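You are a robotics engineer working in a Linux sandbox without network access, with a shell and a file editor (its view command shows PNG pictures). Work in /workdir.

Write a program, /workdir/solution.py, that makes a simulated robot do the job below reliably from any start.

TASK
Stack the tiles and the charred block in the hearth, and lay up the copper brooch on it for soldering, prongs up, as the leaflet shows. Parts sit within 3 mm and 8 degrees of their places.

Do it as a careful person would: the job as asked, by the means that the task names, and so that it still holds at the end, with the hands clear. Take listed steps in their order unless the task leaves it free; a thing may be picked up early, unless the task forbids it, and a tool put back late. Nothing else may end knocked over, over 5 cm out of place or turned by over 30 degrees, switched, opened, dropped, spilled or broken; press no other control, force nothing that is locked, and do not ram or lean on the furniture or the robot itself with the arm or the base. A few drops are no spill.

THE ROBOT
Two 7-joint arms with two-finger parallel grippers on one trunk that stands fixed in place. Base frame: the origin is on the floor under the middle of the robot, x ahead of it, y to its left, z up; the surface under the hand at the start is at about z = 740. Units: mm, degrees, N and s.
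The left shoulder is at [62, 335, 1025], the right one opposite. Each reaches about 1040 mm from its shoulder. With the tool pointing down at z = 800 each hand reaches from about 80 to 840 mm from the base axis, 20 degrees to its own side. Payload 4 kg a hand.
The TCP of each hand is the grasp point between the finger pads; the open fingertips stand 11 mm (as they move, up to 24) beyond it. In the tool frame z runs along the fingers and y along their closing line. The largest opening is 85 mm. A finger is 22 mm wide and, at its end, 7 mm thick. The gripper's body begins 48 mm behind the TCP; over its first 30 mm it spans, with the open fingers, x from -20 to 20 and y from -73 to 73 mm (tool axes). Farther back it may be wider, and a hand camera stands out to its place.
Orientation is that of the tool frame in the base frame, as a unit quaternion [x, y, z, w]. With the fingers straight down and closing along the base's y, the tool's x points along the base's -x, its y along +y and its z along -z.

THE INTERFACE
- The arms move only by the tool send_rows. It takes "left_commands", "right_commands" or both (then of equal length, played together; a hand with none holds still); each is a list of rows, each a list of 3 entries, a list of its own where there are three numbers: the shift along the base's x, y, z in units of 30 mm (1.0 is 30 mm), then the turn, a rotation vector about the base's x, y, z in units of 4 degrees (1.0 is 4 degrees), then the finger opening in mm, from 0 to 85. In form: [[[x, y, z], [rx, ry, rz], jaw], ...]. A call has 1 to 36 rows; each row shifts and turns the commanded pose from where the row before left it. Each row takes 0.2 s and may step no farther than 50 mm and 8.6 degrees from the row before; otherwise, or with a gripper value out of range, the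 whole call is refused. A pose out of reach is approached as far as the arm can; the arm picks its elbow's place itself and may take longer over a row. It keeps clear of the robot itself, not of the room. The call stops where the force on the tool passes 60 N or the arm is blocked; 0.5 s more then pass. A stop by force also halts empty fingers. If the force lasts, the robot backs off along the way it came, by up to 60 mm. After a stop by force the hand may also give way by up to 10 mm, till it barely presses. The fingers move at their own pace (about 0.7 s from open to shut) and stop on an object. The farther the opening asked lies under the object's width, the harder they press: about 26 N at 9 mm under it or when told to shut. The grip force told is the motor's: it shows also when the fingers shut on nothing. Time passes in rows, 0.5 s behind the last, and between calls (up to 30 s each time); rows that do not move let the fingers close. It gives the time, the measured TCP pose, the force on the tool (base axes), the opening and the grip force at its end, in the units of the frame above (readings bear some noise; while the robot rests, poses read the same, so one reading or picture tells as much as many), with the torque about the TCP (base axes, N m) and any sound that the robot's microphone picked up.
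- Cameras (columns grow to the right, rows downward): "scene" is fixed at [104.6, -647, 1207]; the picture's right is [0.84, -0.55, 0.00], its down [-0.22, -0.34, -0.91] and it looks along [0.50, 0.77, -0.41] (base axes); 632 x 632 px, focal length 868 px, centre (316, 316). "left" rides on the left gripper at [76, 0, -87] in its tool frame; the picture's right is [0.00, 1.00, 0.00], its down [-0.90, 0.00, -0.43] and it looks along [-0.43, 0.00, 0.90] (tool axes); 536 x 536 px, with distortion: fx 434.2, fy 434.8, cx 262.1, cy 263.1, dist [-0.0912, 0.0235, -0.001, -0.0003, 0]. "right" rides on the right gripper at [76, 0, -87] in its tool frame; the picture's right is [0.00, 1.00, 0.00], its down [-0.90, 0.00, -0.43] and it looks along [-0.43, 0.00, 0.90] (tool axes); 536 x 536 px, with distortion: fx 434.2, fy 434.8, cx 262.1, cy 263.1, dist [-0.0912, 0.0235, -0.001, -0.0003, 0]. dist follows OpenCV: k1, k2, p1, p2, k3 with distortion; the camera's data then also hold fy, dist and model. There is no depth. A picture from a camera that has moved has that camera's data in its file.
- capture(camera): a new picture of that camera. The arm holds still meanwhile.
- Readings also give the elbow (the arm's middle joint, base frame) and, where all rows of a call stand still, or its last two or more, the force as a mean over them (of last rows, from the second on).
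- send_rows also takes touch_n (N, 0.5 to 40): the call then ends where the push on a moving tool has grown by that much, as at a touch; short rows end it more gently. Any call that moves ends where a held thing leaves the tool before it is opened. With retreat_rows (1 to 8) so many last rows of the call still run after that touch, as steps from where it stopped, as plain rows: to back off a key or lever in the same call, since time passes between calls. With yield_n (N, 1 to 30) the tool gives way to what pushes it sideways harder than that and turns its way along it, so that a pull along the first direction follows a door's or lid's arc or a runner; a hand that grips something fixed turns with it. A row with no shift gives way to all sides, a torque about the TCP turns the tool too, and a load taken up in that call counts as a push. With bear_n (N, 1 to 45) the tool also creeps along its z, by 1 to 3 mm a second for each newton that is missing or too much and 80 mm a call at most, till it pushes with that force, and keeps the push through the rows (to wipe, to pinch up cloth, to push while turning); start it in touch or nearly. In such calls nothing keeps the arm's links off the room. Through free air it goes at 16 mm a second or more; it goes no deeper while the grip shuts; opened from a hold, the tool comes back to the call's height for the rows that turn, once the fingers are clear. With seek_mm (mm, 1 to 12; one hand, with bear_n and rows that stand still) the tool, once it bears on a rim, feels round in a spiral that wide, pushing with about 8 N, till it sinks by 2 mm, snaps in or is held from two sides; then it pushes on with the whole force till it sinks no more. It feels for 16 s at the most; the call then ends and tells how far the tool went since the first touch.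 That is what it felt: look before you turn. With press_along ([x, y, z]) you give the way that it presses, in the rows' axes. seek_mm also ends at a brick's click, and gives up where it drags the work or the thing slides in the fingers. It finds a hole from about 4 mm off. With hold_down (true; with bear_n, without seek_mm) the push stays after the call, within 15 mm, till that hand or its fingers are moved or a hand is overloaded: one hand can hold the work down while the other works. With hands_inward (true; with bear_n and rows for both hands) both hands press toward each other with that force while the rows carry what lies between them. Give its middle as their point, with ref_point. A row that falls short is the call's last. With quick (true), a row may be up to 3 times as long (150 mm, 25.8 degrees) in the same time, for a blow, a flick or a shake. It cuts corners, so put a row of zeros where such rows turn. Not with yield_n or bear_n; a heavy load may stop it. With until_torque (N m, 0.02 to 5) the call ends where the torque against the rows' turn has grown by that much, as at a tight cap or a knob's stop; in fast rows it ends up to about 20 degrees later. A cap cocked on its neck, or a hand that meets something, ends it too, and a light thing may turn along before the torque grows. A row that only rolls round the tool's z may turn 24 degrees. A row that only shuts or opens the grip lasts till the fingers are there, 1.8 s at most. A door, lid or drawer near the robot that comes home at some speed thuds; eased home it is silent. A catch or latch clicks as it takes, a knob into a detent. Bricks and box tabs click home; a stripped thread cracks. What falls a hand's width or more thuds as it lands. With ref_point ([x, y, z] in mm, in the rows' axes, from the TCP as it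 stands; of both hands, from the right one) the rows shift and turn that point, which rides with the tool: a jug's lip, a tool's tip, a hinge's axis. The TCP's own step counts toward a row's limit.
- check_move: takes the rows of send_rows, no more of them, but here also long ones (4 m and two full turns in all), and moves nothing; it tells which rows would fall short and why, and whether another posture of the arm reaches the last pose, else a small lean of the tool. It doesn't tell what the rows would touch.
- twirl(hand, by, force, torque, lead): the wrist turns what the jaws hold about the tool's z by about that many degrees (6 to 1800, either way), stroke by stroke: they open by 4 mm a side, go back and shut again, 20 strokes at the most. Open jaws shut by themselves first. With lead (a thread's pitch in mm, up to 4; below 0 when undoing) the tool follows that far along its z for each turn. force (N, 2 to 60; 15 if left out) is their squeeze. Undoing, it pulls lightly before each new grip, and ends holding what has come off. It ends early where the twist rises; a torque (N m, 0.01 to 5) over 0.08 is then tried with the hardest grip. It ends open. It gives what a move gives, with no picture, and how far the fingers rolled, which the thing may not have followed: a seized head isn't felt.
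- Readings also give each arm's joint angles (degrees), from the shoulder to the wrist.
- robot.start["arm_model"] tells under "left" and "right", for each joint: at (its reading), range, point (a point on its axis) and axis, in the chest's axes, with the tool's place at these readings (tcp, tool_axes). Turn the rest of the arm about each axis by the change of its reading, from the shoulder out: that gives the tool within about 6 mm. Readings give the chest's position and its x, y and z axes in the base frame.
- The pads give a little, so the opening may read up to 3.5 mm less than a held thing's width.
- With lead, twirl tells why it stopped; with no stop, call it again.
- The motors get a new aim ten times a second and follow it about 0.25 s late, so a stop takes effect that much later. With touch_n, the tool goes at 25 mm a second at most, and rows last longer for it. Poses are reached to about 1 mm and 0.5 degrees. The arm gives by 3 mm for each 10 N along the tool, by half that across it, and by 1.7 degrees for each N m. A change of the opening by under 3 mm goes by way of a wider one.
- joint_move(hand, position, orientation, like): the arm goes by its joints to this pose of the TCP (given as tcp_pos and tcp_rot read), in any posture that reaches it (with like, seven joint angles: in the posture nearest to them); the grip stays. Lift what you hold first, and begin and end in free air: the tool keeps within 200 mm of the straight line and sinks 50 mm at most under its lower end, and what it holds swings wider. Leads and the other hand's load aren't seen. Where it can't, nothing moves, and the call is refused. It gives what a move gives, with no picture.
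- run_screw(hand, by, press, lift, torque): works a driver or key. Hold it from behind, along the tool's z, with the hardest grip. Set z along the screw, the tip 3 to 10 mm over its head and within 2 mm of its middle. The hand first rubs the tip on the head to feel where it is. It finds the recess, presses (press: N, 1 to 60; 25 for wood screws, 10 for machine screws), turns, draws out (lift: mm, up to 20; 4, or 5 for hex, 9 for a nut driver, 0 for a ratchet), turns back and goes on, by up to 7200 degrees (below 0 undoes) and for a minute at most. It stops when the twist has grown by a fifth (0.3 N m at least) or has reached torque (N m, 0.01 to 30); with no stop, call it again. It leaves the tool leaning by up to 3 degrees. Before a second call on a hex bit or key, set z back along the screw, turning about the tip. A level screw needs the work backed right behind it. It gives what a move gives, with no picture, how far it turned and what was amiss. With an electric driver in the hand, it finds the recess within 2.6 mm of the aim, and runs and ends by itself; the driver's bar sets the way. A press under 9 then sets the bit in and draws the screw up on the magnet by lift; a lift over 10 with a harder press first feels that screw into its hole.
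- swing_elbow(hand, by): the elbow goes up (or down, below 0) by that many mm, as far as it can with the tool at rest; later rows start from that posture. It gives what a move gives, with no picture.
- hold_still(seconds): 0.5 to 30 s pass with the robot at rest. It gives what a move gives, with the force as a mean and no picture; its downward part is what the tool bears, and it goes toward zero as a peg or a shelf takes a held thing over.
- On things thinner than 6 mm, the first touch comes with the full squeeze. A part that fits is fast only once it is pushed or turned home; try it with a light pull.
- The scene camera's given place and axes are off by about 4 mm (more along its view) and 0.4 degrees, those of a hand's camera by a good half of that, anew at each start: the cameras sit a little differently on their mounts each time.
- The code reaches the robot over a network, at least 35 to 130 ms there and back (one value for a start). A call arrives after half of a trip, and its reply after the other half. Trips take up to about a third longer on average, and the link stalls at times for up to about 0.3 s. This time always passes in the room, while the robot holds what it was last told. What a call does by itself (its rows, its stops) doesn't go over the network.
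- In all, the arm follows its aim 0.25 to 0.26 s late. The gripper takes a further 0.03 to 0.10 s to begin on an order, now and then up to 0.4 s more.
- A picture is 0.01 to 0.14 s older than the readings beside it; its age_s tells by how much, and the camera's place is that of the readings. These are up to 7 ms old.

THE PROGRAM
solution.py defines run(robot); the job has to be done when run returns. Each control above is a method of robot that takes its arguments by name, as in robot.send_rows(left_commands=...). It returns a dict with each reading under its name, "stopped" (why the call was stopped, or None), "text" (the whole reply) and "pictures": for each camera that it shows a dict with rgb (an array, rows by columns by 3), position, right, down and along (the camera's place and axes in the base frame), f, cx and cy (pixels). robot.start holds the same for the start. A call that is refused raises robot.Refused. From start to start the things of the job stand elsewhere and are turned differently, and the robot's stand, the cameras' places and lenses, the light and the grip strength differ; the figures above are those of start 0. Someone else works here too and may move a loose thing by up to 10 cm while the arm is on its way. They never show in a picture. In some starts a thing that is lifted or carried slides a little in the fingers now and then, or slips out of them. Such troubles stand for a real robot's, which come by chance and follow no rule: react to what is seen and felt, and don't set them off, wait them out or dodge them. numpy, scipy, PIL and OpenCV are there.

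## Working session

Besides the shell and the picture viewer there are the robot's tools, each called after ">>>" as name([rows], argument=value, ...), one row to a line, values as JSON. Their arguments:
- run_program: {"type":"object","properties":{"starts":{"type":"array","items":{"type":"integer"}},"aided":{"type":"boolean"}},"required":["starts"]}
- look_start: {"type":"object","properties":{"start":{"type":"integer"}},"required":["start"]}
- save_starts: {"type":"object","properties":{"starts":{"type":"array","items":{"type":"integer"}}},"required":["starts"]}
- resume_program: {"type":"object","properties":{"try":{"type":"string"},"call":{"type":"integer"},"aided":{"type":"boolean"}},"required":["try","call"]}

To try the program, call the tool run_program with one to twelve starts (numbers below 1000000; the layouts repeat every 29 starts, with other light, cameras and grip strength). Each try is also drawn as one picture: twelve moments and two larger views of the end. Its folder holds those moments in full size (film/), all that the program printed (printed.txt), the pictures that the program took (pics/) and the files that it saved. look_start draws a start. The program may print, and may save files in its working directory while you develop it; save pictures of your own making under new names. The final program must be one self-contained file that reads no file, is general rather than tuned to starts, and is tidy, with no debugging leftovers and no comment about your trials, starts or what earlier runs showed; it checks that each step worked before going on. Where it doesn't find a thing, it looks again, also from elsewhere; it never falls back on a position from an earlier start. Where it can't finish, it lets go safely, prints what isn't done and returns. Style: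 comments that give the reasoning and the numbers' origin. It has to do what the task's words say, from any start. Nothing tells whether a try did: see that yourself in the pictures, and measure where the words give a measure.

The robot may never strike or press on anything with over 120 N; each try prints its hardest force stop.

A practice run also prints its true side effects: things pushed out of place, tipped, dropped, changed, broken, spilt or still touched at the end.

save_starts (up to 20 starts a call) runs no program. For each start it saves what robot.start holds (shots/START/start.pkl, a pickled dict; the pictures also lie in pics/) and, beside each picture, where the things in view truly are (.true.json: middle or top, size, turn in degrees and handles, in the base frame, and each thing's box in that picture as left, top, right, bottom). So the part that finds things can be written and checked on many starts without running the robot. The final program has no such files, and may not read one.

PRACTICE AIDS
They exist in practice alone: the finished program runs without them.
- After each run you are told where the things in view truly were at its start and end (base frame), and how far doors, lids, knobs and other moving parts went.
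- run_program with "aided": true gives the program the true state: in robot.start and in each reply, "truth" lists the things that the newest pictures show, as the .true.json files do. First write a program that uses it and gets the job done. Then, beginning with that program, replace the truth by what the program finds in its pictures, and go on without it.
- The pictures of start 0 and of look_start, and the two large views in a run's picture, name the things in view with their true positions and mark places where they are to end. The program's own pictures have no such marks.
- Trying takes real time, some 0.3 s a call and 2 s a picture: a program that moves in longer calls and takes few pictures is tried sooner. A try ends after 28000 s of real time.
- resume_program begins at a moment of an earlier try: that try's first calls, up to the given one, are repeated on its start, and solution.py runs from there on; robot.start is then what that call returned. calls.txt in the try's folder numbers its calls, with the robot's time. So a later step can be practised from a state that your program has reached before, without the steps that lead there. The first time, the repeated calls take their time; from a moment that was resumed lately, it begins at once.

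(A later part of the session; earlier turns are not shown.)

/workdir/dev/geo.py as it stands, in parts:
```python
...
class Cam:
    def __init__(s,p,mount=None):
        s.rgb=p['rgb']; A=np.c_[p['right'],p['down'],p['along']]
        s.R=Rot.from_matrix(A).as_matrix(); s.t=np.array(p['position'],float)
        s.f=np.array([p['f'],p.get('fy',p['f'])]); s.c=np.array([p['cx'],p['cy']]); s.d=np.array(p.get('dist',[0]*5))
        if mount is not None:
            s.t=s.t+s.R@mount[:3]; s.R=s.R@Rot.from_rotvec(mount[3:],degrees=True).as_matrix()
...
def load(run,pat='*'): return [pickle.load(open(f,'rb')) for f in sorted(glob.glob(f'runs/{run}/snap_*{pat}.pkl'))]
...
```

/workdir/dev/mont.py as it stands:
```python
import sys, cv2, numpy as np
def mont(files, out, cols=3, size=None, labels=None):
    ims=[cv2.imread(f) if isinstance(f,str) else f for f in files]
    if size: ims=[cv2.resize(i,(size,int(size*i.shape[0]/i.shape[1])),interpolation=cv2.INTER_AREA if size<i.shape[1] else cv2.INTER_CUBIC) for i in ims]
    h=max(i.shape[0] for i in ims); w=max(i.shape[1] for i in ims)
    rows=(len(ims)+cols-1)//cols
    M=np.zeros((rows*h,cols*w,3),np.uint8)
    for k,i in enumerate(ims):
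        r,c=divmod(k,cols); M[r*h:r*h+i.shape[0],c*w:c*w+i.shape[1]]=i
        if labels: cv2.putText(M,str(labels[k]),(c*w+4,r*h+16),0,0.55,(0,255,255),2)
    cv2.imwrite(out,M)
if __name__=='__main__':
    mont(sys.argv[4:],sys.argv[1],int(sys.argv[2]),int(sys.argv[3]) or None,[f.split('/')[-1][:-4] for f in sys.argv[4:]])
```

View /workdir/view/a.png

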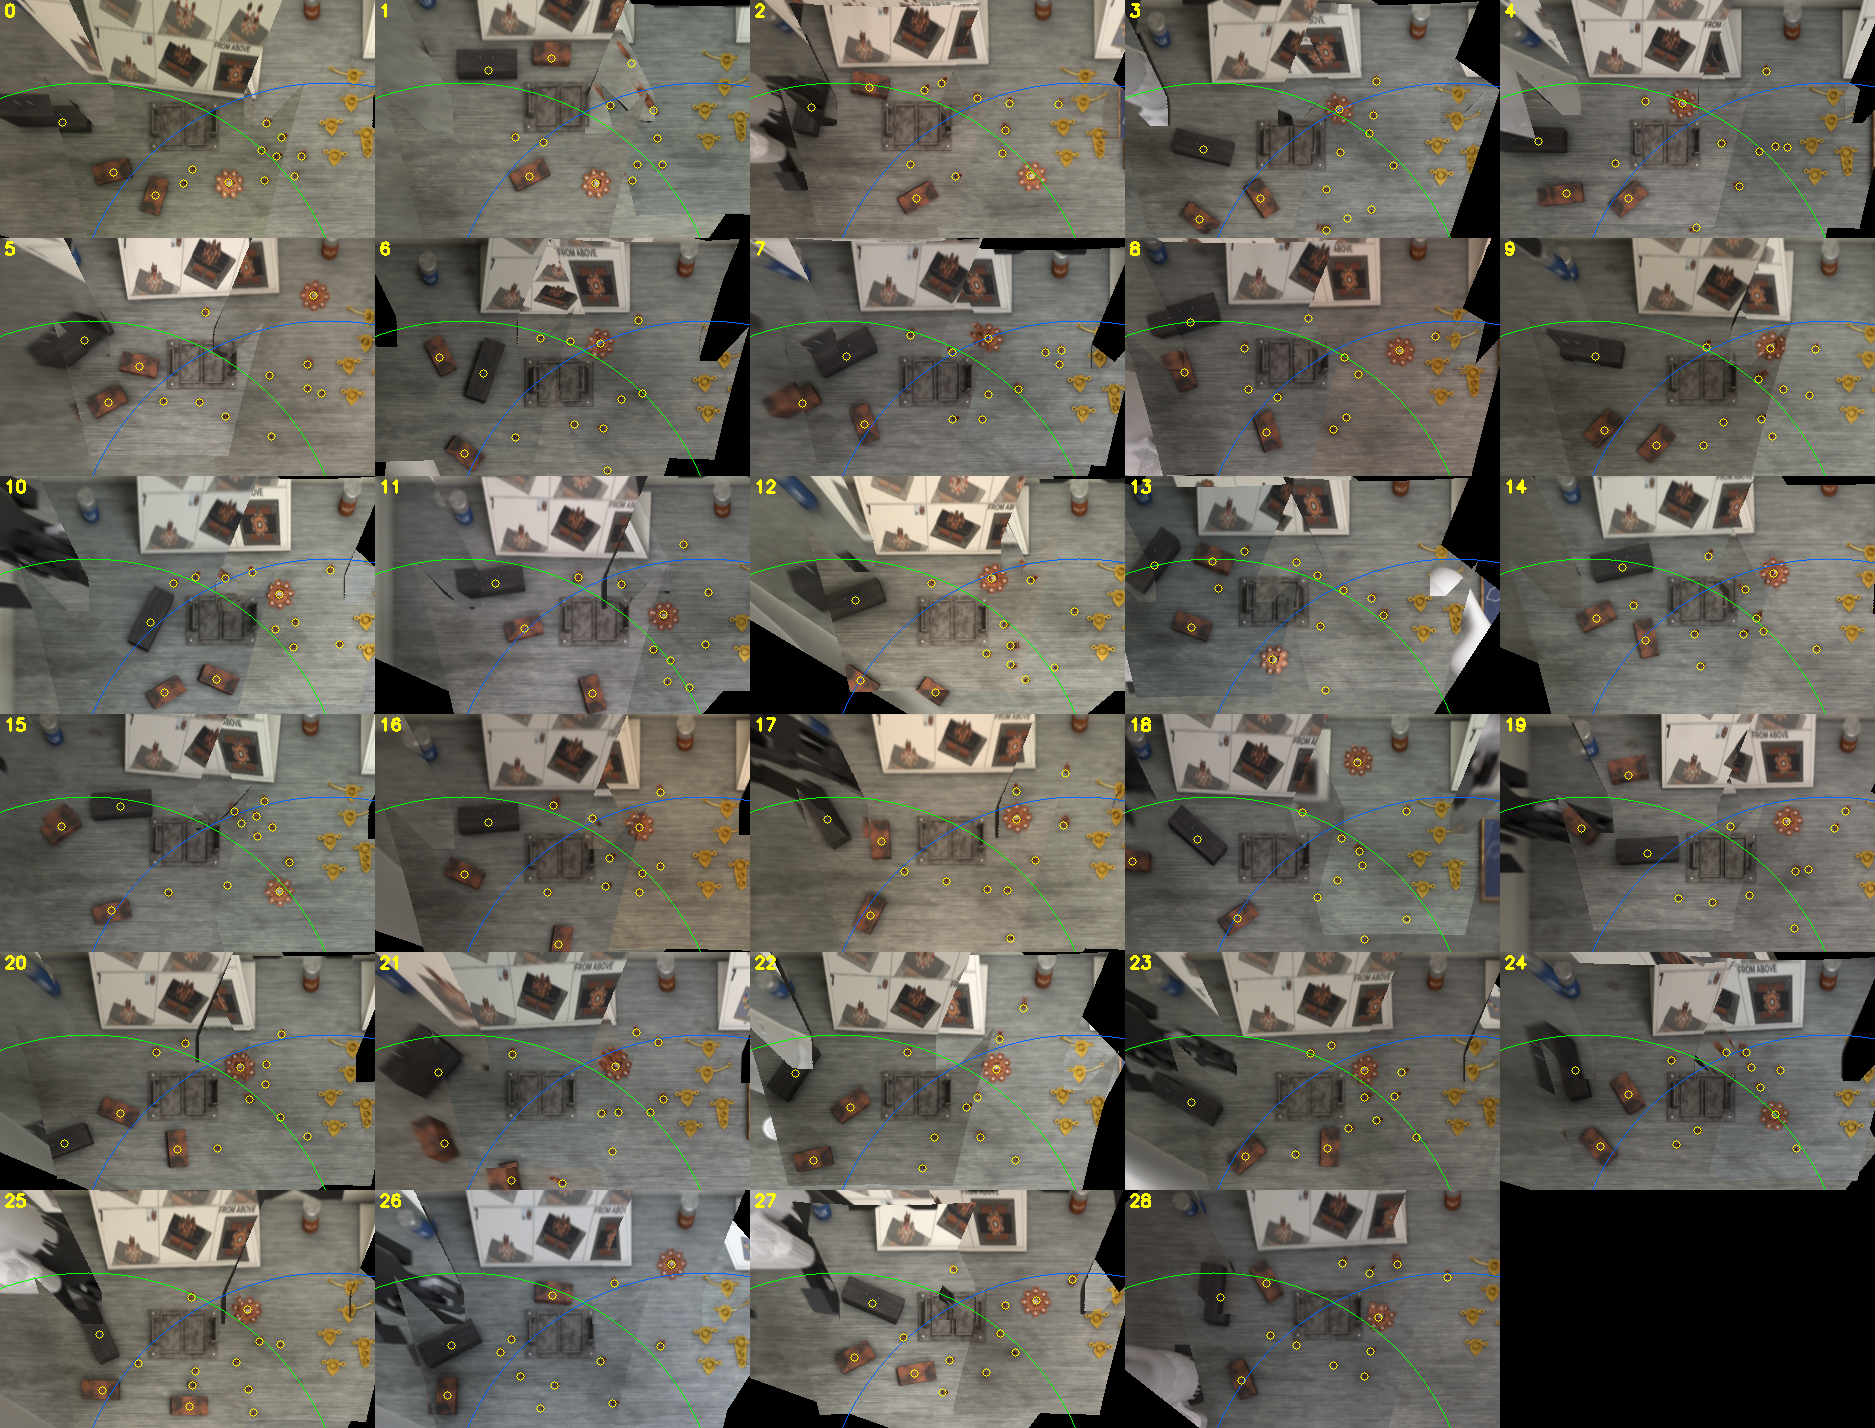

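```bash
mkdir -p /workdir/src && cd /workdir && cat > src/a_geometry.py <<'EOF'
"""Stack the tiles and the block in the hearth and lay up the copper brooch on the block.

The leaflet's order: two tiles into the hearth's pockets, the block across them, the back
plate onto the block's pins, four tubes into the round collars, four small prong settings
into the square ones, the large prong setting into the middle.

The hand cameras chart the table from above. Each part is then measured close up by fitting
the edges of its model to the picture. The collars leave only 0.5 mm of play, less than the
cameras' mounts are off, so the held part and its seat are measured in one and the same
picture, and the depth at which the part touches tells whether it went in.

Units are mm, degrees and N. A pose is a 4 x 4 matrix in the base frame; a part's origin is
the middle of its underside.
"""
import itertools

import cv2
import numpy as np
from numpy.linalg import inv, norm
from scipy.optimize import least_squares
from scipy.spatial.transform import Rotation

TABLE = 740.0  # given with the task


class Trouble(Exception):
    """A step did not work; the text says what was seen or felt."""


# ---------------------------------------------------------------------------- poses

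def pose(x=0.0, y=0.0, z=0.0, yaw=0.0, pitch=0.0, roll=0.0):
    T = np.eye(4)
    T[:3, :3] = Rotation.from_euler("ZYX", [yaw, pitch, roll], degrees=True).as_matrix()
    T[:3, 3] = x, y, z
    return T


def apply(T, points):
    return points @ T[:3, :3].T + T[:3, 3]


def shifted(T, x=0.0, y=0.0, z=0.0):
    """The pose moved along the base's axes."""
    T = T.copy()
    T[:3, 3] += x, y, z
    return T


def nudged(T, step):
    """The pose moved by a shift and a rotation vector, both in its own axes."""
    D = np.eye(4)
    D[:3, :3] = Rotation.from_rotvec(step[3:], degrees=True).as_matrix()
    D[:3, 3] = step[:3]
    return T @ D


def offset(A, B):
    """The step that nudges A into B."""
    D = inv(A) @ B
    return np.r_[D[:3, 3], Rotation.from_matrix(D[:3, :3]).as_rotvec(degrees=True)]


def heading(T):
    return np.degrees(np.arctan2(T[1, 0], T[0, 0]))


def tilt(T):
    return np.degrees(np.arccos(np.clip(T[2, 2], -1, 1)))


def apart(A, B):
    """The level distance between two poses."""
    return norm(A[:2, 3] - B[:2, 3])


def wrapped(angle, period=360.0):
    return (angle + period / 2) % period - period / 2


DOWN = pose(pitch=180)  # fingers straight down, closing along y, the camera towards -x


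# ---------------------------------------------------------------------------- models

class Solid:
    """An upright box or cylinder; hollow if it has a wall, a mere mark if it has no height."""

    def __init__(self, half, z, at=(0, 0), yaw=0, wall=0, circular=False):
        self.half, self.z, self.wall, self.circular = np.ones(2) * half, z, wall, circular
        self.frame = pose(*at, yaw=yaw)
        self.local = inv(self.frame)

    def holds(self, points, margin=0.02):
        p = apply(self.local, points)
        order = 2 if self.circular else np.inf
        inside = norm(p[:, :2] / (self.half + margin), order, axis=1) < 1
        if self.wall:
            inside &= norm(p[:, :2] / (self.half - self.wall - margin), order, axis=1) > 1
        return inside & (p[:, 2] > self.z[0]) & (p[:, 2] < self.z[1])

    def crossing(self, p, d, half):
        """Where the rays p + t d enter and leave the outline, as values of t."""
        p, d = p[:, :2] / half, d[:, :2] / half
        if not self.circular:
            a, b = (-1 - p) / d, (1 - p) / d
            return np.minimum(a, b).max(1), np.maximum(a, b).min(1)
        a, b = (d * d).sum(1), (p * d).sum(1)
        root = np.sqrt(np.maximum(b * b - a * ((p * p).sum(1) - 1), 0))
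        return (-b - root) / a, (-b + root) / a

    def hides(self, points, eye, skin=0.08):
        """Which points the solid hides; the skin lets points on its own surface be seen."""
        if self.z[0] == self.z[1]:
            return np.zeros(len(points), bool)
        p = apply(self.local, points)
        d = apply(self.local, eye) - p + 1e-7
        a, b = (self.z[0] + skin - p[:, 2]) / d[:, 2], (self.z[1] - skin - p[:, 2]) / d[:, 2]
        enter, leave = self.crossing(p, d, self.half - skin)
        enter = np.maximum(np.maximum(enter, np.minimum(a, b)), 0)
        leave = np.minimum(np.minimum(leave, np.maximum(a, b)), 1)
        if not self.wall:
            return enter < leave
        first, last = self.crossing(p, d, self.half - self.wall + skin)
        return (enter < leave) & ((enter < first) | (leave > last))

    def rims(self, step):
        """Points and tangents along the level edges."""
        found = []
        for half in [self.half, self.half - self.wall][:2 if self.wall else 1]:
            if self.circular:
                a = spaced(0, 2 * np.pi, min(step / half[0], 1.0))
                xy, along = np.c_[np.cos(a), np.sin(a)], np.c_[-np.sin(a), np.cos(a)]
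            else:
                u, v = (spaced(-1, 1, step / h) for h in half)
                xy = np.array([(k, s) for k in u for s in (-1, 1)]
                              + [(s, k) for k in v for s in (-1, 1)])
                along = np.repeat(np.eye(2), [2 * len(u), 2 * len(v)], axis=0)
            for z in {self.z[0] + 0.01, self.z[1] - 0.01} if self.z[0] < self.z[1] else self.z[:1]:
                found.append(np.c_[xy * half, np.full(len(xy), z), along, np.zeros(len(xy))])
        return self.placed(np.vstack(found))

    def uprights(self, step, eye):
        """Points and tangents along a box's corners, or a cylinder's sides as the eye sees them."""
        corners = np.array(list(itertools.product((-1, 1), repeat=2)))
        if self.circular:
            x, y, _ = apply(self.local, eye)
            a = np.arctan2(y, x) + np.array([-1, 1]) * np.arccos(
                min(1, self.half[0] / np.hypot(x, y + 1e-9)))
            corners = np.c_[np.cos(a), np.sin(a)]
        found = [(*c * self.half, z, 0, 0, 1) for c in corners for z in spaced(*self.z, step)]
        return self.placed(np.reshape(found, (-1, 6)))

    def placed(self, edges):
        return np.c_[apply(self.frame, edges[:, :3]), edges[:, 3:] @ self.frame[:3, :3].T]


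def spaced(low, high, step):
    """The middles of equal pieces, about one step long, between low and high."""
    count = int(np.ceil((high - low) / step))
    return low + (np.arange(count) + 0.5) * (high - low) / max(count, 1)


class Shape:
    """A kind of thing. It looks the same after each turn by `period` about its z."""

    def __init__(self, name, size, period, step, solids):
        self.name, self.size, self.period = name, np.array(size, float), period
        self.step, self.solids = step, solids
        self.hull = Solid(self.size[:2] / 2 + 0.5, (-0.5, size[2] + 0.5))
        self.rims = np.vstack([self.exposed(s, s.rims(step)) for s in solids])

    def exposed(self, solid, edges):
        """Drops the edges that lie within another solid, or flush in its face."""
        for other in self.solids:
            if other is not solid:
                edges = edges[~other.holds(edges[:, :3])]
        return edges

    def hides(self, points, eye):
        hidden = self.hull.hides(points, eye)
        if hidden.any():
            hidden[hidden] = np.any([s.hides(points[hidden], eye) for s in self.solids], axis=0)
        return hidden

    def edges(self, eye):
        """Points and tangents (n x 6) of the edges that face the eye."""
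        edges = np.vstack([self.rims] + [s.uprights(self.step, eye) for s in self.solids])
        return edges[~self.hides(edges[:, :3], eye)]


# All sizes below were measured in close pictures of the things.
HEARTH_FLOOR, PLATE_FLOOR = 4.0, 2.0
POCKETS, PINS = (-33.0, 33.0), (-16.0, 16.0)
# The eight outer seats lie on a 31 mm ring, each turned outward: round, square, round, ...
RING = [pose(yaw=22.5 + 45 * k) @ pose(31.0) for k in range(8)]


def hearth_solids():
    solids = [Solid((95.8, 67.8), (0, HEARTH_FLOOR))]
    solids += [Solid((29.5, 54.5), (HEARTH_FLOOR, 8), (x, 0), wall=3) for x in POCKETS]
    for end in (-1, 1):
        solids.append(Solid((1.75, 33.7), (HEARTH_FLOOR, 26.3), (83.15 * end, 0)))
        for side in (-1, 1):
            solids.append(Solid((5.45, 1.75), (HEARTH_FLOOR, 26.3), (75.95 * end, 31.95 * side)))
            solids.append(Solid(3.7, (5.4, 5.4), (84.2 * end, 56.1 * side), circular=True))
    return solids


def plate_solids():
    mark = (PLATE_FLOOR + 0.1,) * 2
    solids = [Solid(26, (0, PLATE_FLOOR), circular=True),
              Solid(10.6, (PLATE_FLOOR, 10), wall=1.1), Solid(6.9, mark)]
    solids += [Solid(2.25, mark, (x, 0), circular=True) for x in PINS]
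    for k, seat in enumerate(RING):
        at = seat[:2, 3]
        solids += [Solid(10.2, (0, PLATE_FLOOR), at, circular=True),
                   Solid(3.77, mark, at, circular=True),
                   Solid(7.5, (PLATE_FLOOR, 6), at, heading(seat), wall=1.0) if k % 2 else
                   Solid(8.1, (PLATE_FLOOR, 5.8), at, wall=1.2, circular=True)]
    return solids


def prong_solids(half, bands, top):
    """Two square bands, joined by a bar on each side and a prong in each corner."""
    solids = [Solid(half, band, wall=0.92) for band in bands]
    for turn in range(0, 360, 90):
        prong, bar = apply(pose(yaw=turn), np.array([[half - 1, half - 1, 0], [half - 0.5, 0, 0]]))
        solids += [Solid(0.95, (bands[0][1], top), prong[:2], circular=True),
                   Solid((0.4, 0.83), (bands[0][1], bands[1][0]), bar[:2], turn)]
    return solids


HEARTH = Shape("hearth", (192, 136, 26.3), 180, 3.0, hearth_solids())
TILE = Shape("tile", (100, 50, 15), 180, 2.0, [Solid((49.8, 24.7), (0, 14.8))])
BLOCK = Shape("block", (160, 58, 31), 180, 2.0, [Solid((79.8, 28.7), (0, 23))]
              + [Solid(1.45, (23, 29.5), (x, 0), circular=True) for x in PINS])
PLATE = Shape("back plate", (78, 78, 10), 180, 2.0, plate_solids())
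TUBE = Shape("tube setting", (12.6, 12.6, 14), 0, 1.0,
             [Solid(6.2, (0, 14), wall=1.0, circular=True)])
SMALL = Shape("small prong setting", (12, 12, 17), 90, 1.0,
              prong_solids(6.0, [(0, 5.1), (9.2, 12.3)], 16.6))
LARGE = Shape("large prong setting", (18, 18, 26), 90, 1.3,
              prong_solids(9.0, [(0, 8.0), (14.0, 18.8)], 26.0))
SETTINGS = (TUBE, SMALL, LARGE)


class Thing:
    """Something on the table. A setting seen only from afar has no shape yet."""

    def __init__(self, shape, T, measured=False):
        self.shape, self.T, self.measured = shape, T, measured

EOF
cat > src/b_vision.py <<'EOF'

# ---------------------------------------------------------------------------- pictures

def camera_pose(picture):
    T = np.eye(4)
    axes = np.c_[picture["right"], picture["down"], picture["along"]]
    T[:3, :3], T[:3, 3] = Rotation.from_matrix(axes).as_matrix(), picture["position"]
    return T


def sample(image, uv):
    uv = uv.astype(np.float32)
    return cv2.remap(image, uv[..., 0], uv[..., 1], cv2.INTER_LINEAR,
                     borderMode=cv2.BORDER_REPLICATE)


class View:
    """One picture, with the camera's pose and the fingers that stand in it."""

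    def __init__(self, picture, T, fingers):
        self.T, self.fingers, self.rgb = T, fingers, picture["rgb"].astype(np.float32)
        self.focal = np.array([picture["f"], picture.get("fy", picture["f"])])
        self.centre = np.array([picture["cx"], picture["cy"]])
        self.dist = picture.get("dist", (0,) * 5)
        # The square root evens out the grain between dark and bright places.
        self.smooth = cv2.GaussianBlur(np.sqrt(self.rgb + 4), (0, 0), 0.7)
        gx, gy = (cv2.Sobel(self.smooth, -1, *d, scale=1 / 8) for d in ((1, 0), (0, 1)))
        xx, xy, yy = (gx * gx).sum(2), (gx * gy).sum(2), (gy * gy).sum(2)
        # Edge direction as a doubled angle, so that dark-to-bright equals bright-to-dark.
        # Its length nears 1 where an edge stands well out of the picture's usual texture.
        self.texture = float(np.median(xx + yy))
        self.slant = np.dstack([xx - yy, 2 * xy]) / (xx + yy + 4 * self.texture)[..., None]

    def project(self, points):
        q = apply(inv(self.T), points)
        xy = np.clip(q[..., :2] / np.maximum(q[..., 2:], 1), -1.2, 1.2)  # the lens model's range
        x, y = xy[..., 0], xy[..., 1]
        r = x * x + y * y
        k1, k2, p1, p2, k3 = self.dist
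        gain = 1 + r * (k1 + r * (k2 + r * k3))
        return np.stack([x * gain + 2 * p1 * x * y + p2 * (r + 2 * x * x),
                         y * gain + 2 * p2 * x * y + p1 * (r + 2 * y * y)],
                        axis=-1) * self.focal + self.centre

    def shows(self, points, others=()):
        """Which points lie in the picture, and behind neither a finger nor one of the others."""
        uv = self.project(points)
        seen = ((uv > 3) & (uv < np.array(self.rgb.shape[1::-1]) - 4)).all(1)
        for thing in (self.fingers, *others):
            local = inv(thing.T)
            seen[seen] = ~thing.shape.hides(apply(local, points[seen]), apply(local, self.T[:3, 3]))
        return seen

    def edges(self, shape, T, others):
        """The shape's edge points in view (in its own axes), their pixels and normals."""
        edges = shape.edges(apply(inv(T), self.T[:3, 3]))
        edges = edges[self.shows(apply(T, edges[:, :3]), others)]
        uv = self.project(apply(T, edges[:, :3]))
        along = self.project(apply(T, edges[:, :3] + 0.05 * edges[:, 3:])) - uv
        return edges[:, :3], uv, along[:, ::-1] * (-1, 1) / (norm(along, axis=1)[:, None] + 1e-9)

    def agreement(self, uv, normals, slant):
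        """1 if the picture has edges at these pixels that run as the normals say; 0 by chance."""
        doubled = np.c_[normals[:, 0] ** 2 - normals[:, 1] ** 2, 2 * normals.prod(1)]
        return (sample(slant, uv) * doubled).sum(-1).mean(-1)

    def scan(self, shape, poses, reach, others=(), axes=np.eye(3)[:2]):
        """Slides each pose by up to `reach` along two axes; gives (score, pose), the best first."""
        found = []
        for T in poses:
            points, uv, normals = self.edges(shape, T, others)
            if len(points) < 20:
                continue
            few = slice(None, None, 1 + len(points) // 400)
            points, uv, normals = apply(T, points[few]), uv[few], normals[few]
            slope = np.stack([self.project(points + axis) - uv for axis in axes])
            pixel = 1 / norm(slope, axis=2).mean(1)
            best = np.zeros(2)
            for span, stride in ((np.full(2, reach), 1.5 * pixel), (pixel, 0.5 * pixel)):
                grid = best + np.array(list(itertools.product(
                    *(np.arange(-s, s + d / 2, d) for s, d in zip(span, stride)))))
                scores = self.agreement(uv + np.tensordot(grid, slope, 1), normals, self.slant)
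                best = grid[scores.argmax()]
            found.append((scores.max(), shifted(T, *best @ axes)))
        return sorted(found, key=lambda f: -f[0])

    def nearest_edges(self, uv, normals, window):
        """How far along each normal the picture's edge lies (to a part of a pixel), how strong."""
        k = np.arange(-window - 1, window + 1.01, 0.5)
        line = uv[:, None] + normals[:, None] * k[:, None]
        aside = (normals[:, ::-1] * (-1, 1))[:, None]
        profile = sum(sample(self.smooth, line + j * aside) for j in (-1, 0, 1)) / 3
        slope = norm(profile[:, 2:] - profile[:, :-2], axis=2)
        before, here, after, k = slope[:, :-2], slope[:, 1:-1], slope[:, 2:], k[2:-2]
        peaks = here * ((here > before) & (here >= after)) * np.exp(-1.4 * (k / window) ** 2)
        best = np.arange(len(uv)), peaks.argmax(1)
        bend = np.minimum(before[best] - 2 * here[best] + after[best], -1e-6)
        found = peaks[best] > 0
        return found * (k[best[1]] + (before[best] - after[best]) / bend / 4), found * here[best]

    def fit(self, shape, T, spread, others=(), prior=None):
        """Pulls the model's edges onto the picture's.

        `spread` is how far the pose may lie from `prior` (else from T), as a step in its own
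        axes. Gives the score, the pose, and the weight (6 x 6) that the picture lends to it.
        """
        prior, stiffness = T if prior is None else prior, np.diag(1 / np.square(spread))
        for window in (2.5, 2.0, 1.5, 1.5):
            points, uv, normals = self.edges(shape, T, others)
            if len(points) < 20:
                return 0.0, T, np.zeros((6, 6))
            miss, strength = self.nearest_edges(uv, normals, window)
            J = np.stack([((self.project(apply(nudged(T, d), points)) - uv) * normals).sum(1) / 0.01
                          for d in 0.01 * np.eye(6)], axis=1)
            trust = np.minimum(strength / (np.median(strength) + 1e-6), 1.5)
            step = np.zeros(6)
            for _ in range(5):
                # Neighbouring points err alike, so each counts as good to 1 px only.
                weights = trust / (1 + (4 * (J @ step - miss) / window) ** 2)
                weight = J.T @ (J * weights[:, None])
                step = np.linalg.solve(weight + stiffness,
                                       J.T @ (weights * miss) + stiffness @ offset(T, prior))
            T = nudged(T, step)
        uv = self.project(apply(T, points))
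        return float(self.agreement(uv[None], normals, self.slant)[0]), T, weight

EOF
cat > dev/lib.py <<'EOF'
import sys, os, glob, json, pickle, time
sys.path.insert(0,'/workdir/dev')
from mont import mont
for _f in sorted(glob.glob('/workdir/src/[a-z]_*.py')): exec(compile(open(_f).read(),_f,'exec'))
np.set_printoptions(suppress=True,precision=2,linewidth=220)
def shot(i): return pickle.load(open(f'/workdir/shots/{i}/start.pkl','rb'))
def truth(i):
    out={}
    for c in('scene','left','right'):
        for t in json.load(open(f'/workdir/shots/{i}/pics/000_{c}.true.json'))['things']: out[(t['name'],tuple(t['centre']))]=t
    return list(out.values())
def overlay(v,items,size=400,others=(),pad=14,col=(255,255,0)):
    uv=np.vstack([v.edges(s,T,others)[1] for s,T in items])
    im=v.rgb.astype(np.uint8)[:,:,::-1]
    if len(uv)==0: return cv2.resize(im,(size,size))
    c=(uv.min(0)+uv.max(0))/2; h=min((uv.max(0)-uv.min(0)).max()/2+pad,290); k=size/2/h
    M=np.array([[k,0,size/2-k*c[0]],[0,k,size/2-k*c[1]]]); im=cv2.warpAffine(im,M,(size,size),flags=cv2.INTER_CUBIC)
    for p in (uv-c)*k+size/2: cv2.circle(im,(int(p[0]*16),int(p[1]*16)),12,col,-1,cv2.LINE_AA,4)
    return im
EOF
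cat > /tmp/t.py <<'EOF'
exec(open('/workdir/dev/lib.py').read())
for i in range(29):
    d=shot(i); s=''
    for h in('left','right'):
        T=np.eye(4); T[:3,:3]=Rotation.from_quat(d[h+'_tcp_rot']).as_matrix(); T[:3,3]=d[h+'_tcp_pos']
        s+=f"{T[:3,3].round(0)} {d[h+'_joint angles'][6]:.0f} {offset(T,camera_pose(d['pictures'][h])).round(1)} | "
    if i<10 or i>26: print(i,s)
P=np.array([[shot(i)[h+'_tcp_pos'] for h in('left','right')] for i in range(29)]); print(P.min(0),P.max(0),(P[:,0,1]-P[:,1,1]).min())
print(shot(0)['pictures']['left']['right'],shot(0)['pictures']['left']['position'])
EOF
python /tmp/t.py
```

```text
0 [ 452.   87. 1081.] 142 [ 75.5   0.9 -87.2 -20.  -20.1  88.4] | [ 464. -283. 1050.] 138 [ 75.4   0.  -87.7 -20.1 -20.1  88.3] | 
1 [ 421.  185. 1092.] 143 [ 76.1   0.7 -87.1 -20.  -20.   88.3] | [ 532. -333.  984.] 150 [ 77.    0.6 -87.3 -19.9 -19.9  88.3] | 
2 [506. 199. 999.] 146 [ 76.    0.9 -86.9 -19.9 -20.1  88.4] | [ 409. -210. 1088.] 140 [ 75.3   0.3 -88.3 -20.  -20.   88.4] | 
3 [ 492.  312. 1019.] 146 [ 75.    0.2 -87.3 -20.  -19.9  88.4] | [ 522. -149.  990.] 143 [ 75.2   0.  -88.  -20.  -20.   88.3] | 
4 [ 506.  198. 1044.] 151 [ 76.3  -0.1 -86.9 -20.  -20.1  88.4] | [ 498. -218. 1020.] 140 [ 75.9   0.1 -87.7 -20.  -20.   88.4] | 
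5 [ 526.  137. 1001.] 145 [ 76.1  -0.5 -87.1 -19.9 -20.   88.5] | [ 483. -250. 1052.] 139 [ 76.2  -0.3 -87.9 -19.9 -20.   88.4] | 
6 [ 515.  358. 1053.] -164 [ 76.    0.3 -87.2 -20.  -20.   88.3] | [ 514. -175.  996.] 142 [ 75.7   0.4 -87.8 -20.  -20.   88.4] | 
7 [ 506.  197. 1002.] 146 [ 76.2   0.9 -86.8 -20.  -20.1  88.4] | [ 496. -223.  992.] 144 [ 75.3   0.4 -88.3 -20.  -20.   88.3] | 
8 [ 473.  268. 1020.] 163 [ 75.3   0.7 -87.  -20.  -20.1  88.3] | [ 438. -141. 1077.] 141 [ 75.2   0.4 -88.1 -19.9 -20.1  88.3] | 
9 [ 442.  128. 1088.] 146 [ 75.2   0.2 -87.  -20.  -20.1  88.3] | [ 457. -294. 1078.] 143 [ 75.   -0.1 -88.1 -19.9 -20.   88.4] | 
27 [505. 201. 984.] 142 [ 76.6  -0.5 -87.5 -19.9 -20.   88.4] | [ 508. -192. 1016.] 142 [ 76.3   0.2 -87.8 -20.  -20.   88.4] | 
28 [ 451.   90. 1086.] 142 [ 74.8   0.3 -87.  -20.  -20.   88.4] | [ 450. -304. 1054.] 139 [ 75.2  -0.1 -88.2 -20.1 -20.1  88.4] | 
[[ 420.7   65.9  983.7]
 [ 408.8 -382.6  984.4]] [[ 539.3  360.6 1093. ]
 [ 531.7 -122.1 1088.3]] 282.1
[ 0.  1. -0.] [ 376.1   87.9 1168.2]
```

```bash
cd /workdir && python - <<'EOF'
import re
s=open('src/a_geometry.py').read()
s=s.replace('''    def __init__(self, name, size, period, step, solids):
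        self.name, self.size, self.period = name, np.array(size, float), period
        self.step, self.solids = step, solids
        self.hull = Solid(self.size[:2] / 2 + 0.5, (-0.5, size[2] + 0.5))
        self.rims = np.vstack([self.exposed(s, s.rims(step)) for s in solids])
''','''    def __init__(self, name, period, step, solids):
        self.name, self.period, self.step, self.solids = name, period, step, solids
        self.rims = np.vstack([self.exposed(s, s.rims(step)) for s in solids])
        self.half, self.height = abs(self.rims[:, :2]).max(0), self.rims[:, 2].max()
        self.hull = Solid(self.half + 0.5, (self.rims[:, 2].min() - 0.5, self.height + 0.5))
''')
s=re.sub(r'Shape\(("[a-z ]+"), \([^)]*\), ',r'Shape(\1, ',s)
s=s.replace('''

class Thing:''','''

def fingertip(width):
    """How far the fingertips stand beyond the TCP: they swing on 57 mm links (felt by touch)."""
    return np.sqrt(57.15 ** 2 - (width / 2 - 5) ** 2) - 32.6


def finger_solids(width, margin=0.0):
    """Both fingers in the tool frame: thin at the tip and thicker by steps towards the knuckle."""
    tip, solids = fingertip(width), []
    for half_x, inner, outer, start, end in ((11, 0, 7, 0, 7), (11, 0, 14, 7, 20),
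                                             (11, 0, 20, 20, 38), (20, 0, 32, 38, tip + 48)):
        solids += [Solid((half_x + margin, (outer - inner) / 2 + margin),
                         (tip - end, tip - start + margin),
                         (0, side * (width + inner + outer) / 2)) for side in (-1, 1)]
    return solids


class Thing:''')
open('src/a_geometry.py','w').write(s)
EOF
cat > /tmp/t.py <<'EOF'
exec(open('/workdir/dev/lib.py').read())
MOUNT=nudged(np.eye(4),[75.8,.3,-87.4,-20,-20,88.35])
ims=[]; seen=set()
for f in sorted(glob.glob('runs/00*/snap_*.pkl')):
    p=pickle.load(open(f,'rb')); w=p['last'][p['hand']+'_width']
    if round(w/4) in seen: continue
    seen.add(round(w/4)); print(f,w)
    C=camera_pose(p); fg=Thing(Shape('f',0,3,finger_solids(w)),C@inv(MOUNT))
    v=View(p,C,Thing(TUBE,pose()))
    im=(255*(p['rgb'][:,:,::-1]/255.)**.55).astype(np.uint8).copy()
    for q in v.edges(fg.shape,fg.T,())[1]: cv2.circle(im,(int(q[0]),int(q[1])),1,(255,255,0),-1)
    ims.append(im)
mont(ims,'view/a.png',3)
EOF
python /tmp/t.py
```

```text
runs/003_start0/snap_000_start.pkl 85.2
runs/003_start0/snap_022_jaw40.pkl 39.7
runs/003_start0/snap_023_jaw20.pkl 19.6
runs/003_start0/snap_024_jaw12.pkl 11.5
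runs/003_start0/snap_025_jaw0.pkl 0.1
```

View /workdir/view/a.png

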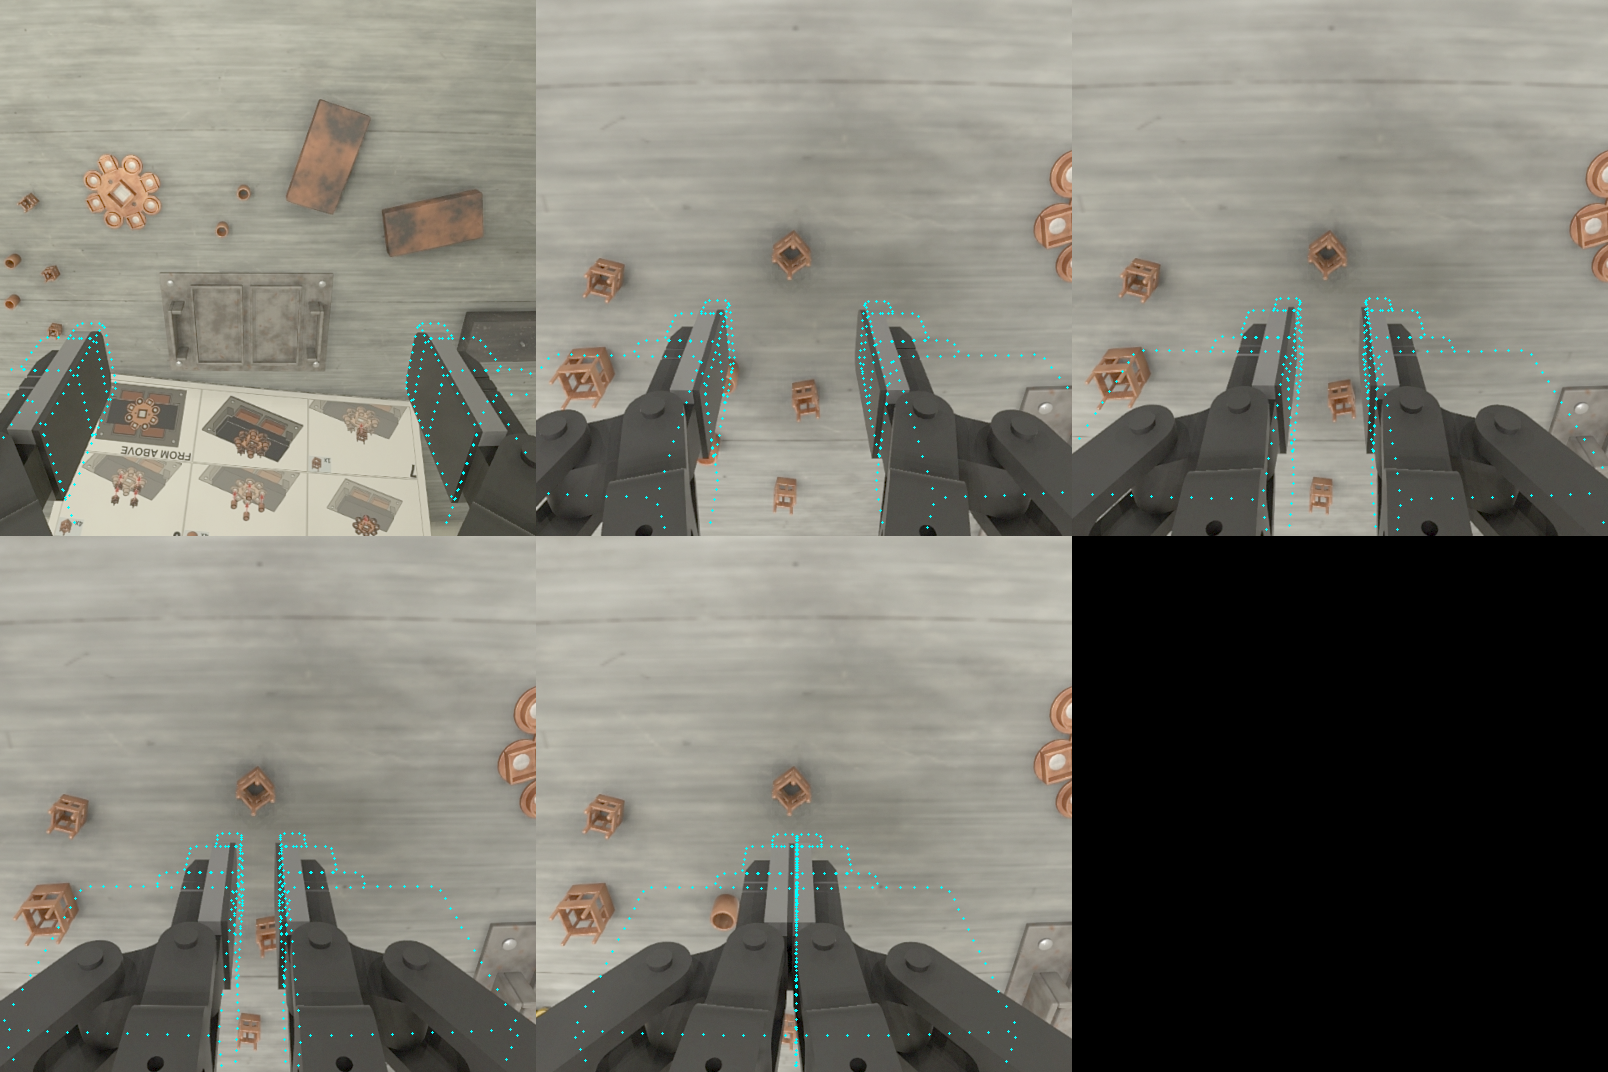

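```bash
cd /workdir && python - <<'EOF'
s=open('src/a_geometry.py').read()
a=s.index('def finger_solids'); b=s.index('class Thing')
s=s[:a]+'''def finger_solids(width):
    """Both fingers in the tool frame: the pad, the link behind it, and the knuckle above."""
    tip, solids = fingertip(width), []
    for half_x, thick, start, end in ((11, 7, 0, 40), (9, 14.5, 7, 42),
                                      (18, max(32, 60 - width / 2), 42, tip + 48)):
        solids += [Solid((half_x, thick / 2), (tip - end, tip - start),
                         (0, side * (width + thick) / 2)) for side in (-1, 1)]
    return solids


'''+s[b:]
open('src/a_geometry.py','w').write(s)
EOF
cat > src/c_chart.py <<'EOF'

# ---------------------------------------------------------------------------- the chart

CELL = 2.0
CORNER = np.array([290.0, -560.0])  # the chart covers all of the table that the arms reach
GRID = np.dstack(np.meshgrid(np.arange(CORNER[0], 1060, CELL), np.arange(CORNER[1], 720, CELL),
                             indexing="ij"))


def grown(mask, by):
    """The mask or heights widened by so many mm; narrowed if that is below 0."""
    disc = cv2.getStructuringElement(cv2.MORPH_ELLIPSE, (2 * round(abs(by) / CELL) + 1,) * 2)
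    return (cv2.dilate if by > 0 else cv2.erode)(mask.astype(np.float32), disc).astype(mask.dtype)


def blobs(mask):
    """The connected pieces of a mask, the largest first."""
    count, labels, stats, _ = cv2.connectedComponentsWithStats(mask.astype(np.uint8))
    order = sorted(range(1, count), key=lambda k: -stats[k, cv2.CC_STAT_AREA])
    return (labels == k for k in order)


def hull(mask):
    points = cv2.convexHull(cv2.findNonZero(mask.astype(np.uint8)))
    return cv2.fillConvexPoly(np.zeros(mask.shape, np.uint8), points, 1) > 0


def footprint(shape, T, grid, margin=0.0):
    """Which of these level places the shape covers."""
    xy = abs((grid - T[:2, 3]) @ T[:2, :2])
    if shape in (PLATE, TUBE):
        return norm(xy, axis=-1) < shape.half[0] + margin
    return (xy < shape.half + margin).all(-1)


def colours(view):
    """Sorts the chart's cells by what one view shows there; also gives which cells it sees."""
    # At half a tile's height, the things' sides smear out as much one way as the other.
    points = np.dstack([GRID, np.full(GRID.shape[:2], TABLE + 7)])
    seen = view.shows(points.reshape(-1, 3)).reshape(GRID.shape[:2])
    seen = grown(seen, -4)
    r, g, b = np.moveaxis(sample(np.log(cv2.GaussianBlur(view.rgb, (0, 0), 0.8) + 6),
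                                 view.project(points)), 2, 0)
    # The table fills most of the near half. Colours relative to it are free of the light's
    # and the camera's cast: redness is 0.08 for steel, char and card, over 0.2 for copper.
    table = seen & (GRID[..., 0] < 740)
    red, yellow, light = (c - np.median(c[table]) for c in (r - g, g - b, g))
    gold = yellow > np.maximum(red, 0) + 0.22
    copper = (red > 0.16) & ~gold
    tinted = cv2.GaussianBlur(red, (0, 0), 1) > 0.045
    card = np.zeros_like(seen)
    for piece in blobs(grown(grown(seen & tinted & (light > 0.25) & ~copper & ~gold, -2), 4)):
        if piece.sum() * CELL ** 2 < 2500:
            break
        card |= hull(piece)
    return seen, card, {"copper": copper, "gold": gold, "dark": tinted & ~copper & (light < -0.6),
                        "any": tinted | gold | (abs(red) > 0.07)}

EOF
cat > /tmp/t.py <<'EOF'
exec(open('/workdir/dev/lib.py').read())
MOUNT=nudged(np.eye(4),[75.8,.3,-87.4,-20,-20,88.35])
ims=[]
for i in (0,1,2,8,13,16,18,26):
  for h in('left','right'):
    p=shot(i)['pictures'][h]; C=camera_pose(p); v=View(p,C,Thing(Shape('f',0,30,finger_solids(85)),C@inv(MOUNT)))
    t=time.time(); seen,card,c=colours(v)
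    im=np.zeros(seen.shape+(3,),np.uint8); im[:]=90
    im[c['any']]=(160,160,160); im[c['dark']]=(200,0,0); im[c['copper']]=(0,80,255); im[c['gold']]=(0,255,255); im[card]=im[card]//2+(0,120,0); im[~seen]=0
    ims.append(im[::-1,::-1][:,60:560].copy())
print(time.time()-t)
mont(ims,'view/a.png',4)
EOF
python /tmp/t.py
```

```text
0.11239767074584961
```

View /workdir/view/a.png

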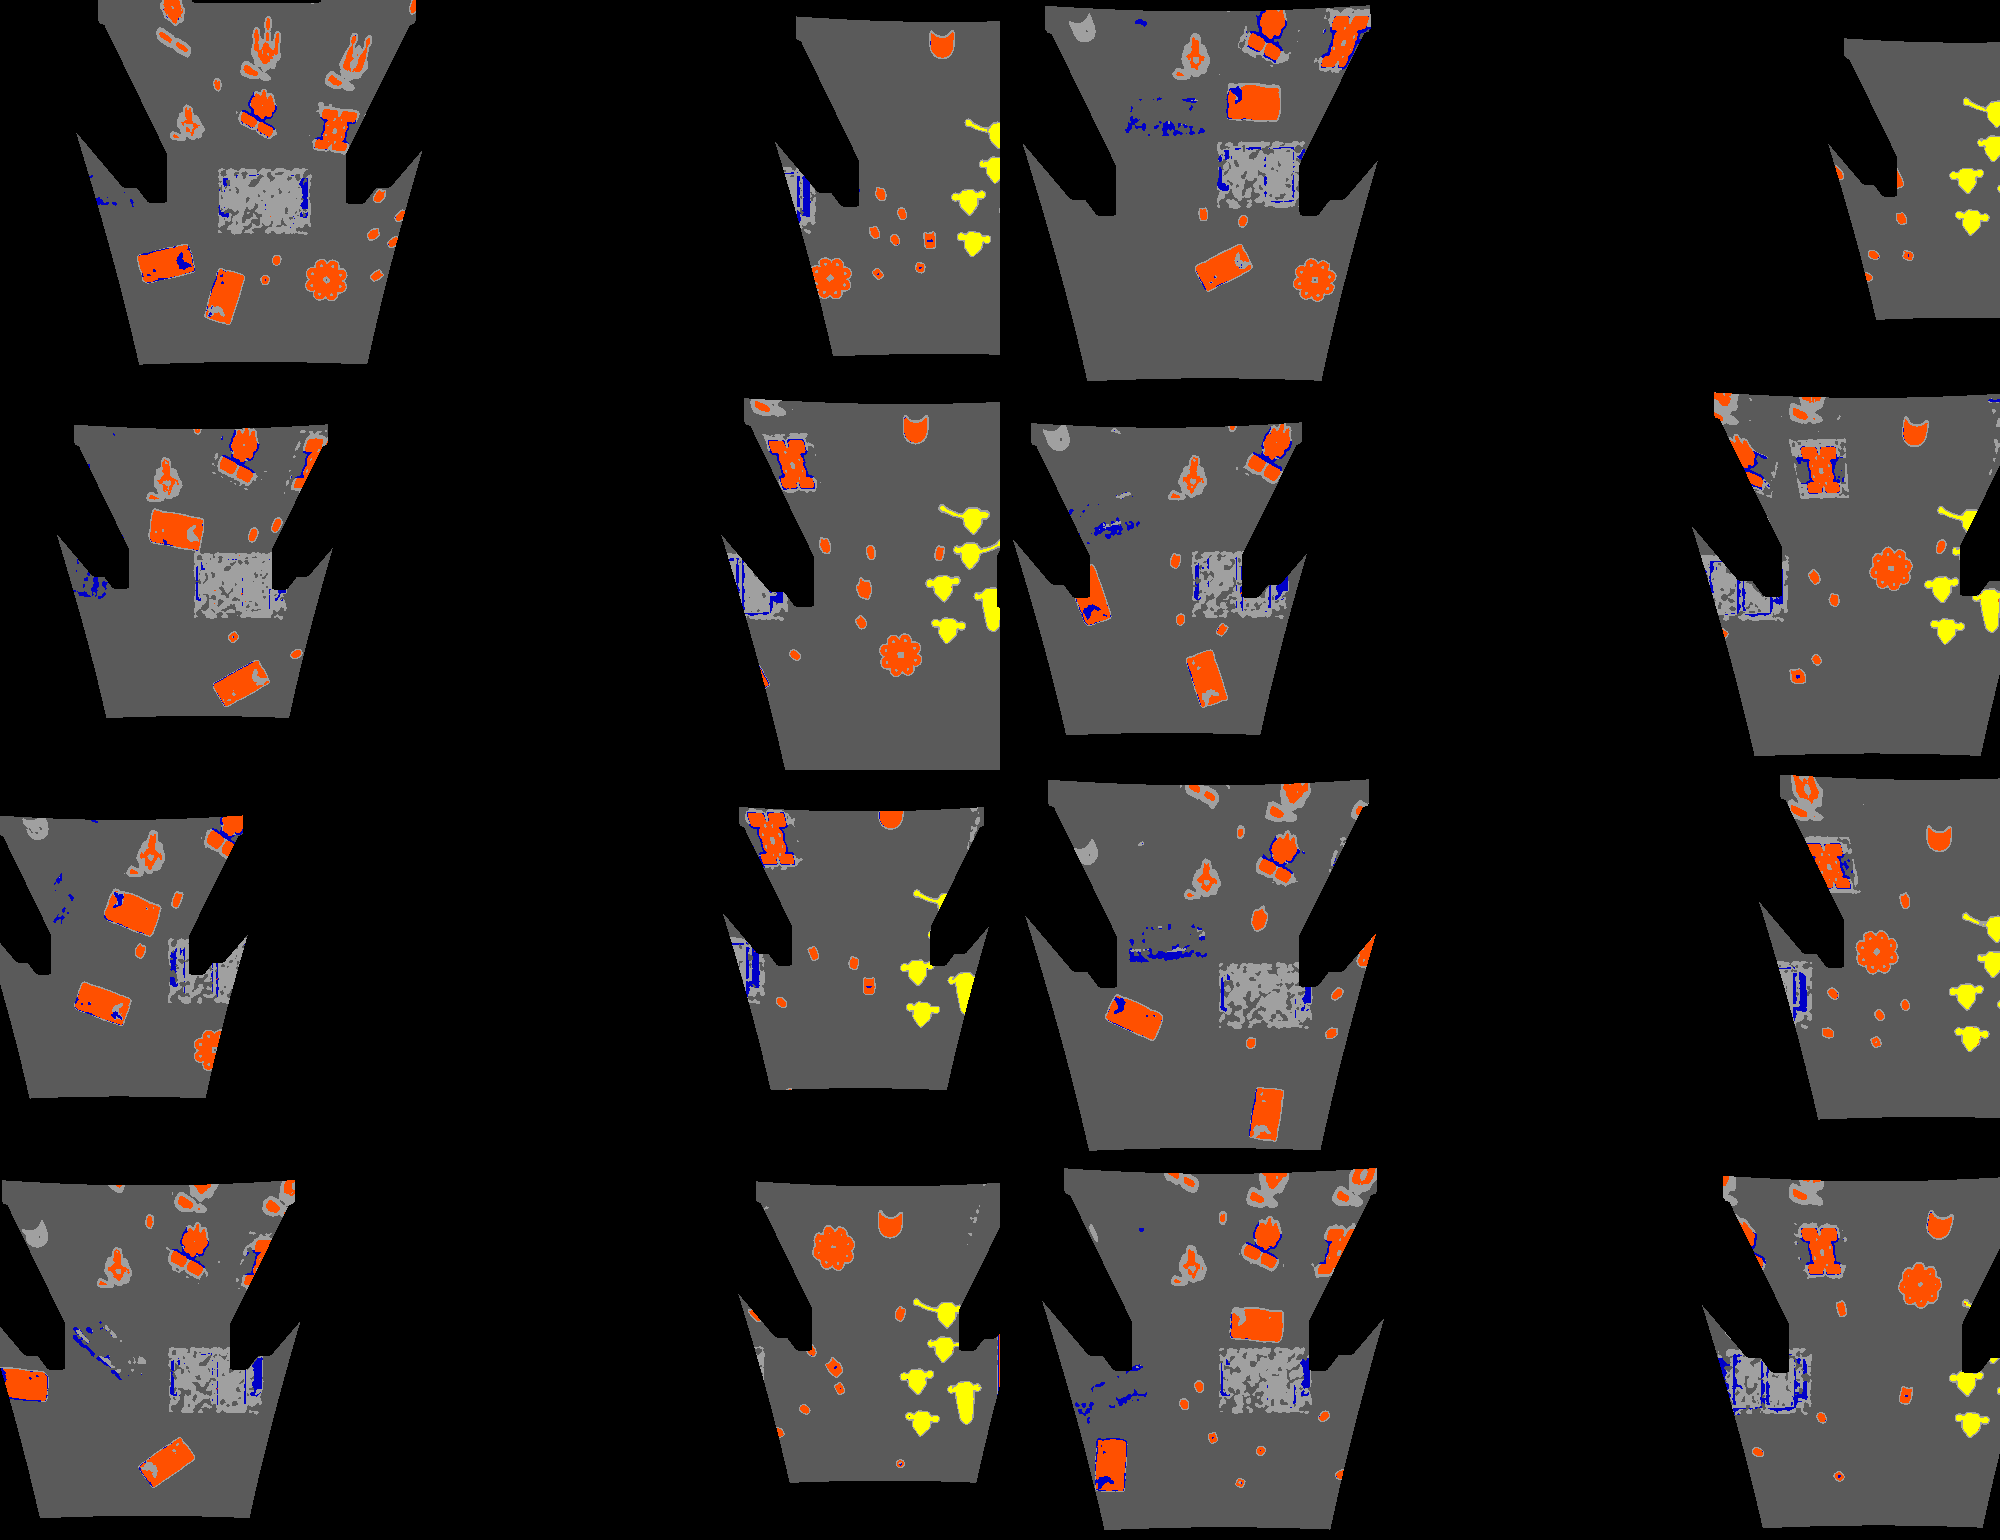

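```bash
cd /workdir && cat > /tmp/t.py <<'EOF'
exec(open('/workdir/dev/lib.py').read())
MOUNT=nudged(np.eye(4),[75.8,.3,-87.4,-20,-20,88.35])
ims=[]
cm=lambda v,lo,hi: cv2.applyColorMap(np.clip((v-lo)/(hi-lo)*255,0,255).astype(np.uint8),cv2.COLORMAP_TURBO)
for i,h in ((0,'left'),(1,'left'),(8,'right'),(18,'left'),(26,'left')):
    p=shot(i)['pictures'][h]; C=camera_pose(p); view=View(p,C,Thing(Shape('f',0,30,finger_solids(85)),C@inv(MOUNT)))
    points = np.dstack([GRID, np.full(GRID.shape[:2], TABLE + 7)])
    seen = view.shows(points.reshape(-1, 3)).reshape(GRID.shape[:2])
    r, g, b = np.moveaxis(sample(np.log(cv2.GaussianBlur(view.rgb, (0, 0), 0.8) + 6), view.project(points)), 2, 0)
    table = seen & (GRID[..., 0] < 740)
    red, yellow, light = (c - np.median(c[table]) for c in (r - g, g - b, g))
    o=[cm(red,-.1,.2),cm(yellow,-.15,.15),cm(light,-1.2,.8)]
    for m in o: m[~seen]=0
    ims.append([m[::-1,::-1][:,60:460].copy() if h=='left' else m[::-1,::-1][:,240:640].copy() for m in o])
mont([o[k] for k in range(3) for o in ims],'view/a.png',5)
EOF
python /tmp/t.py
```

```text
(no output)
```

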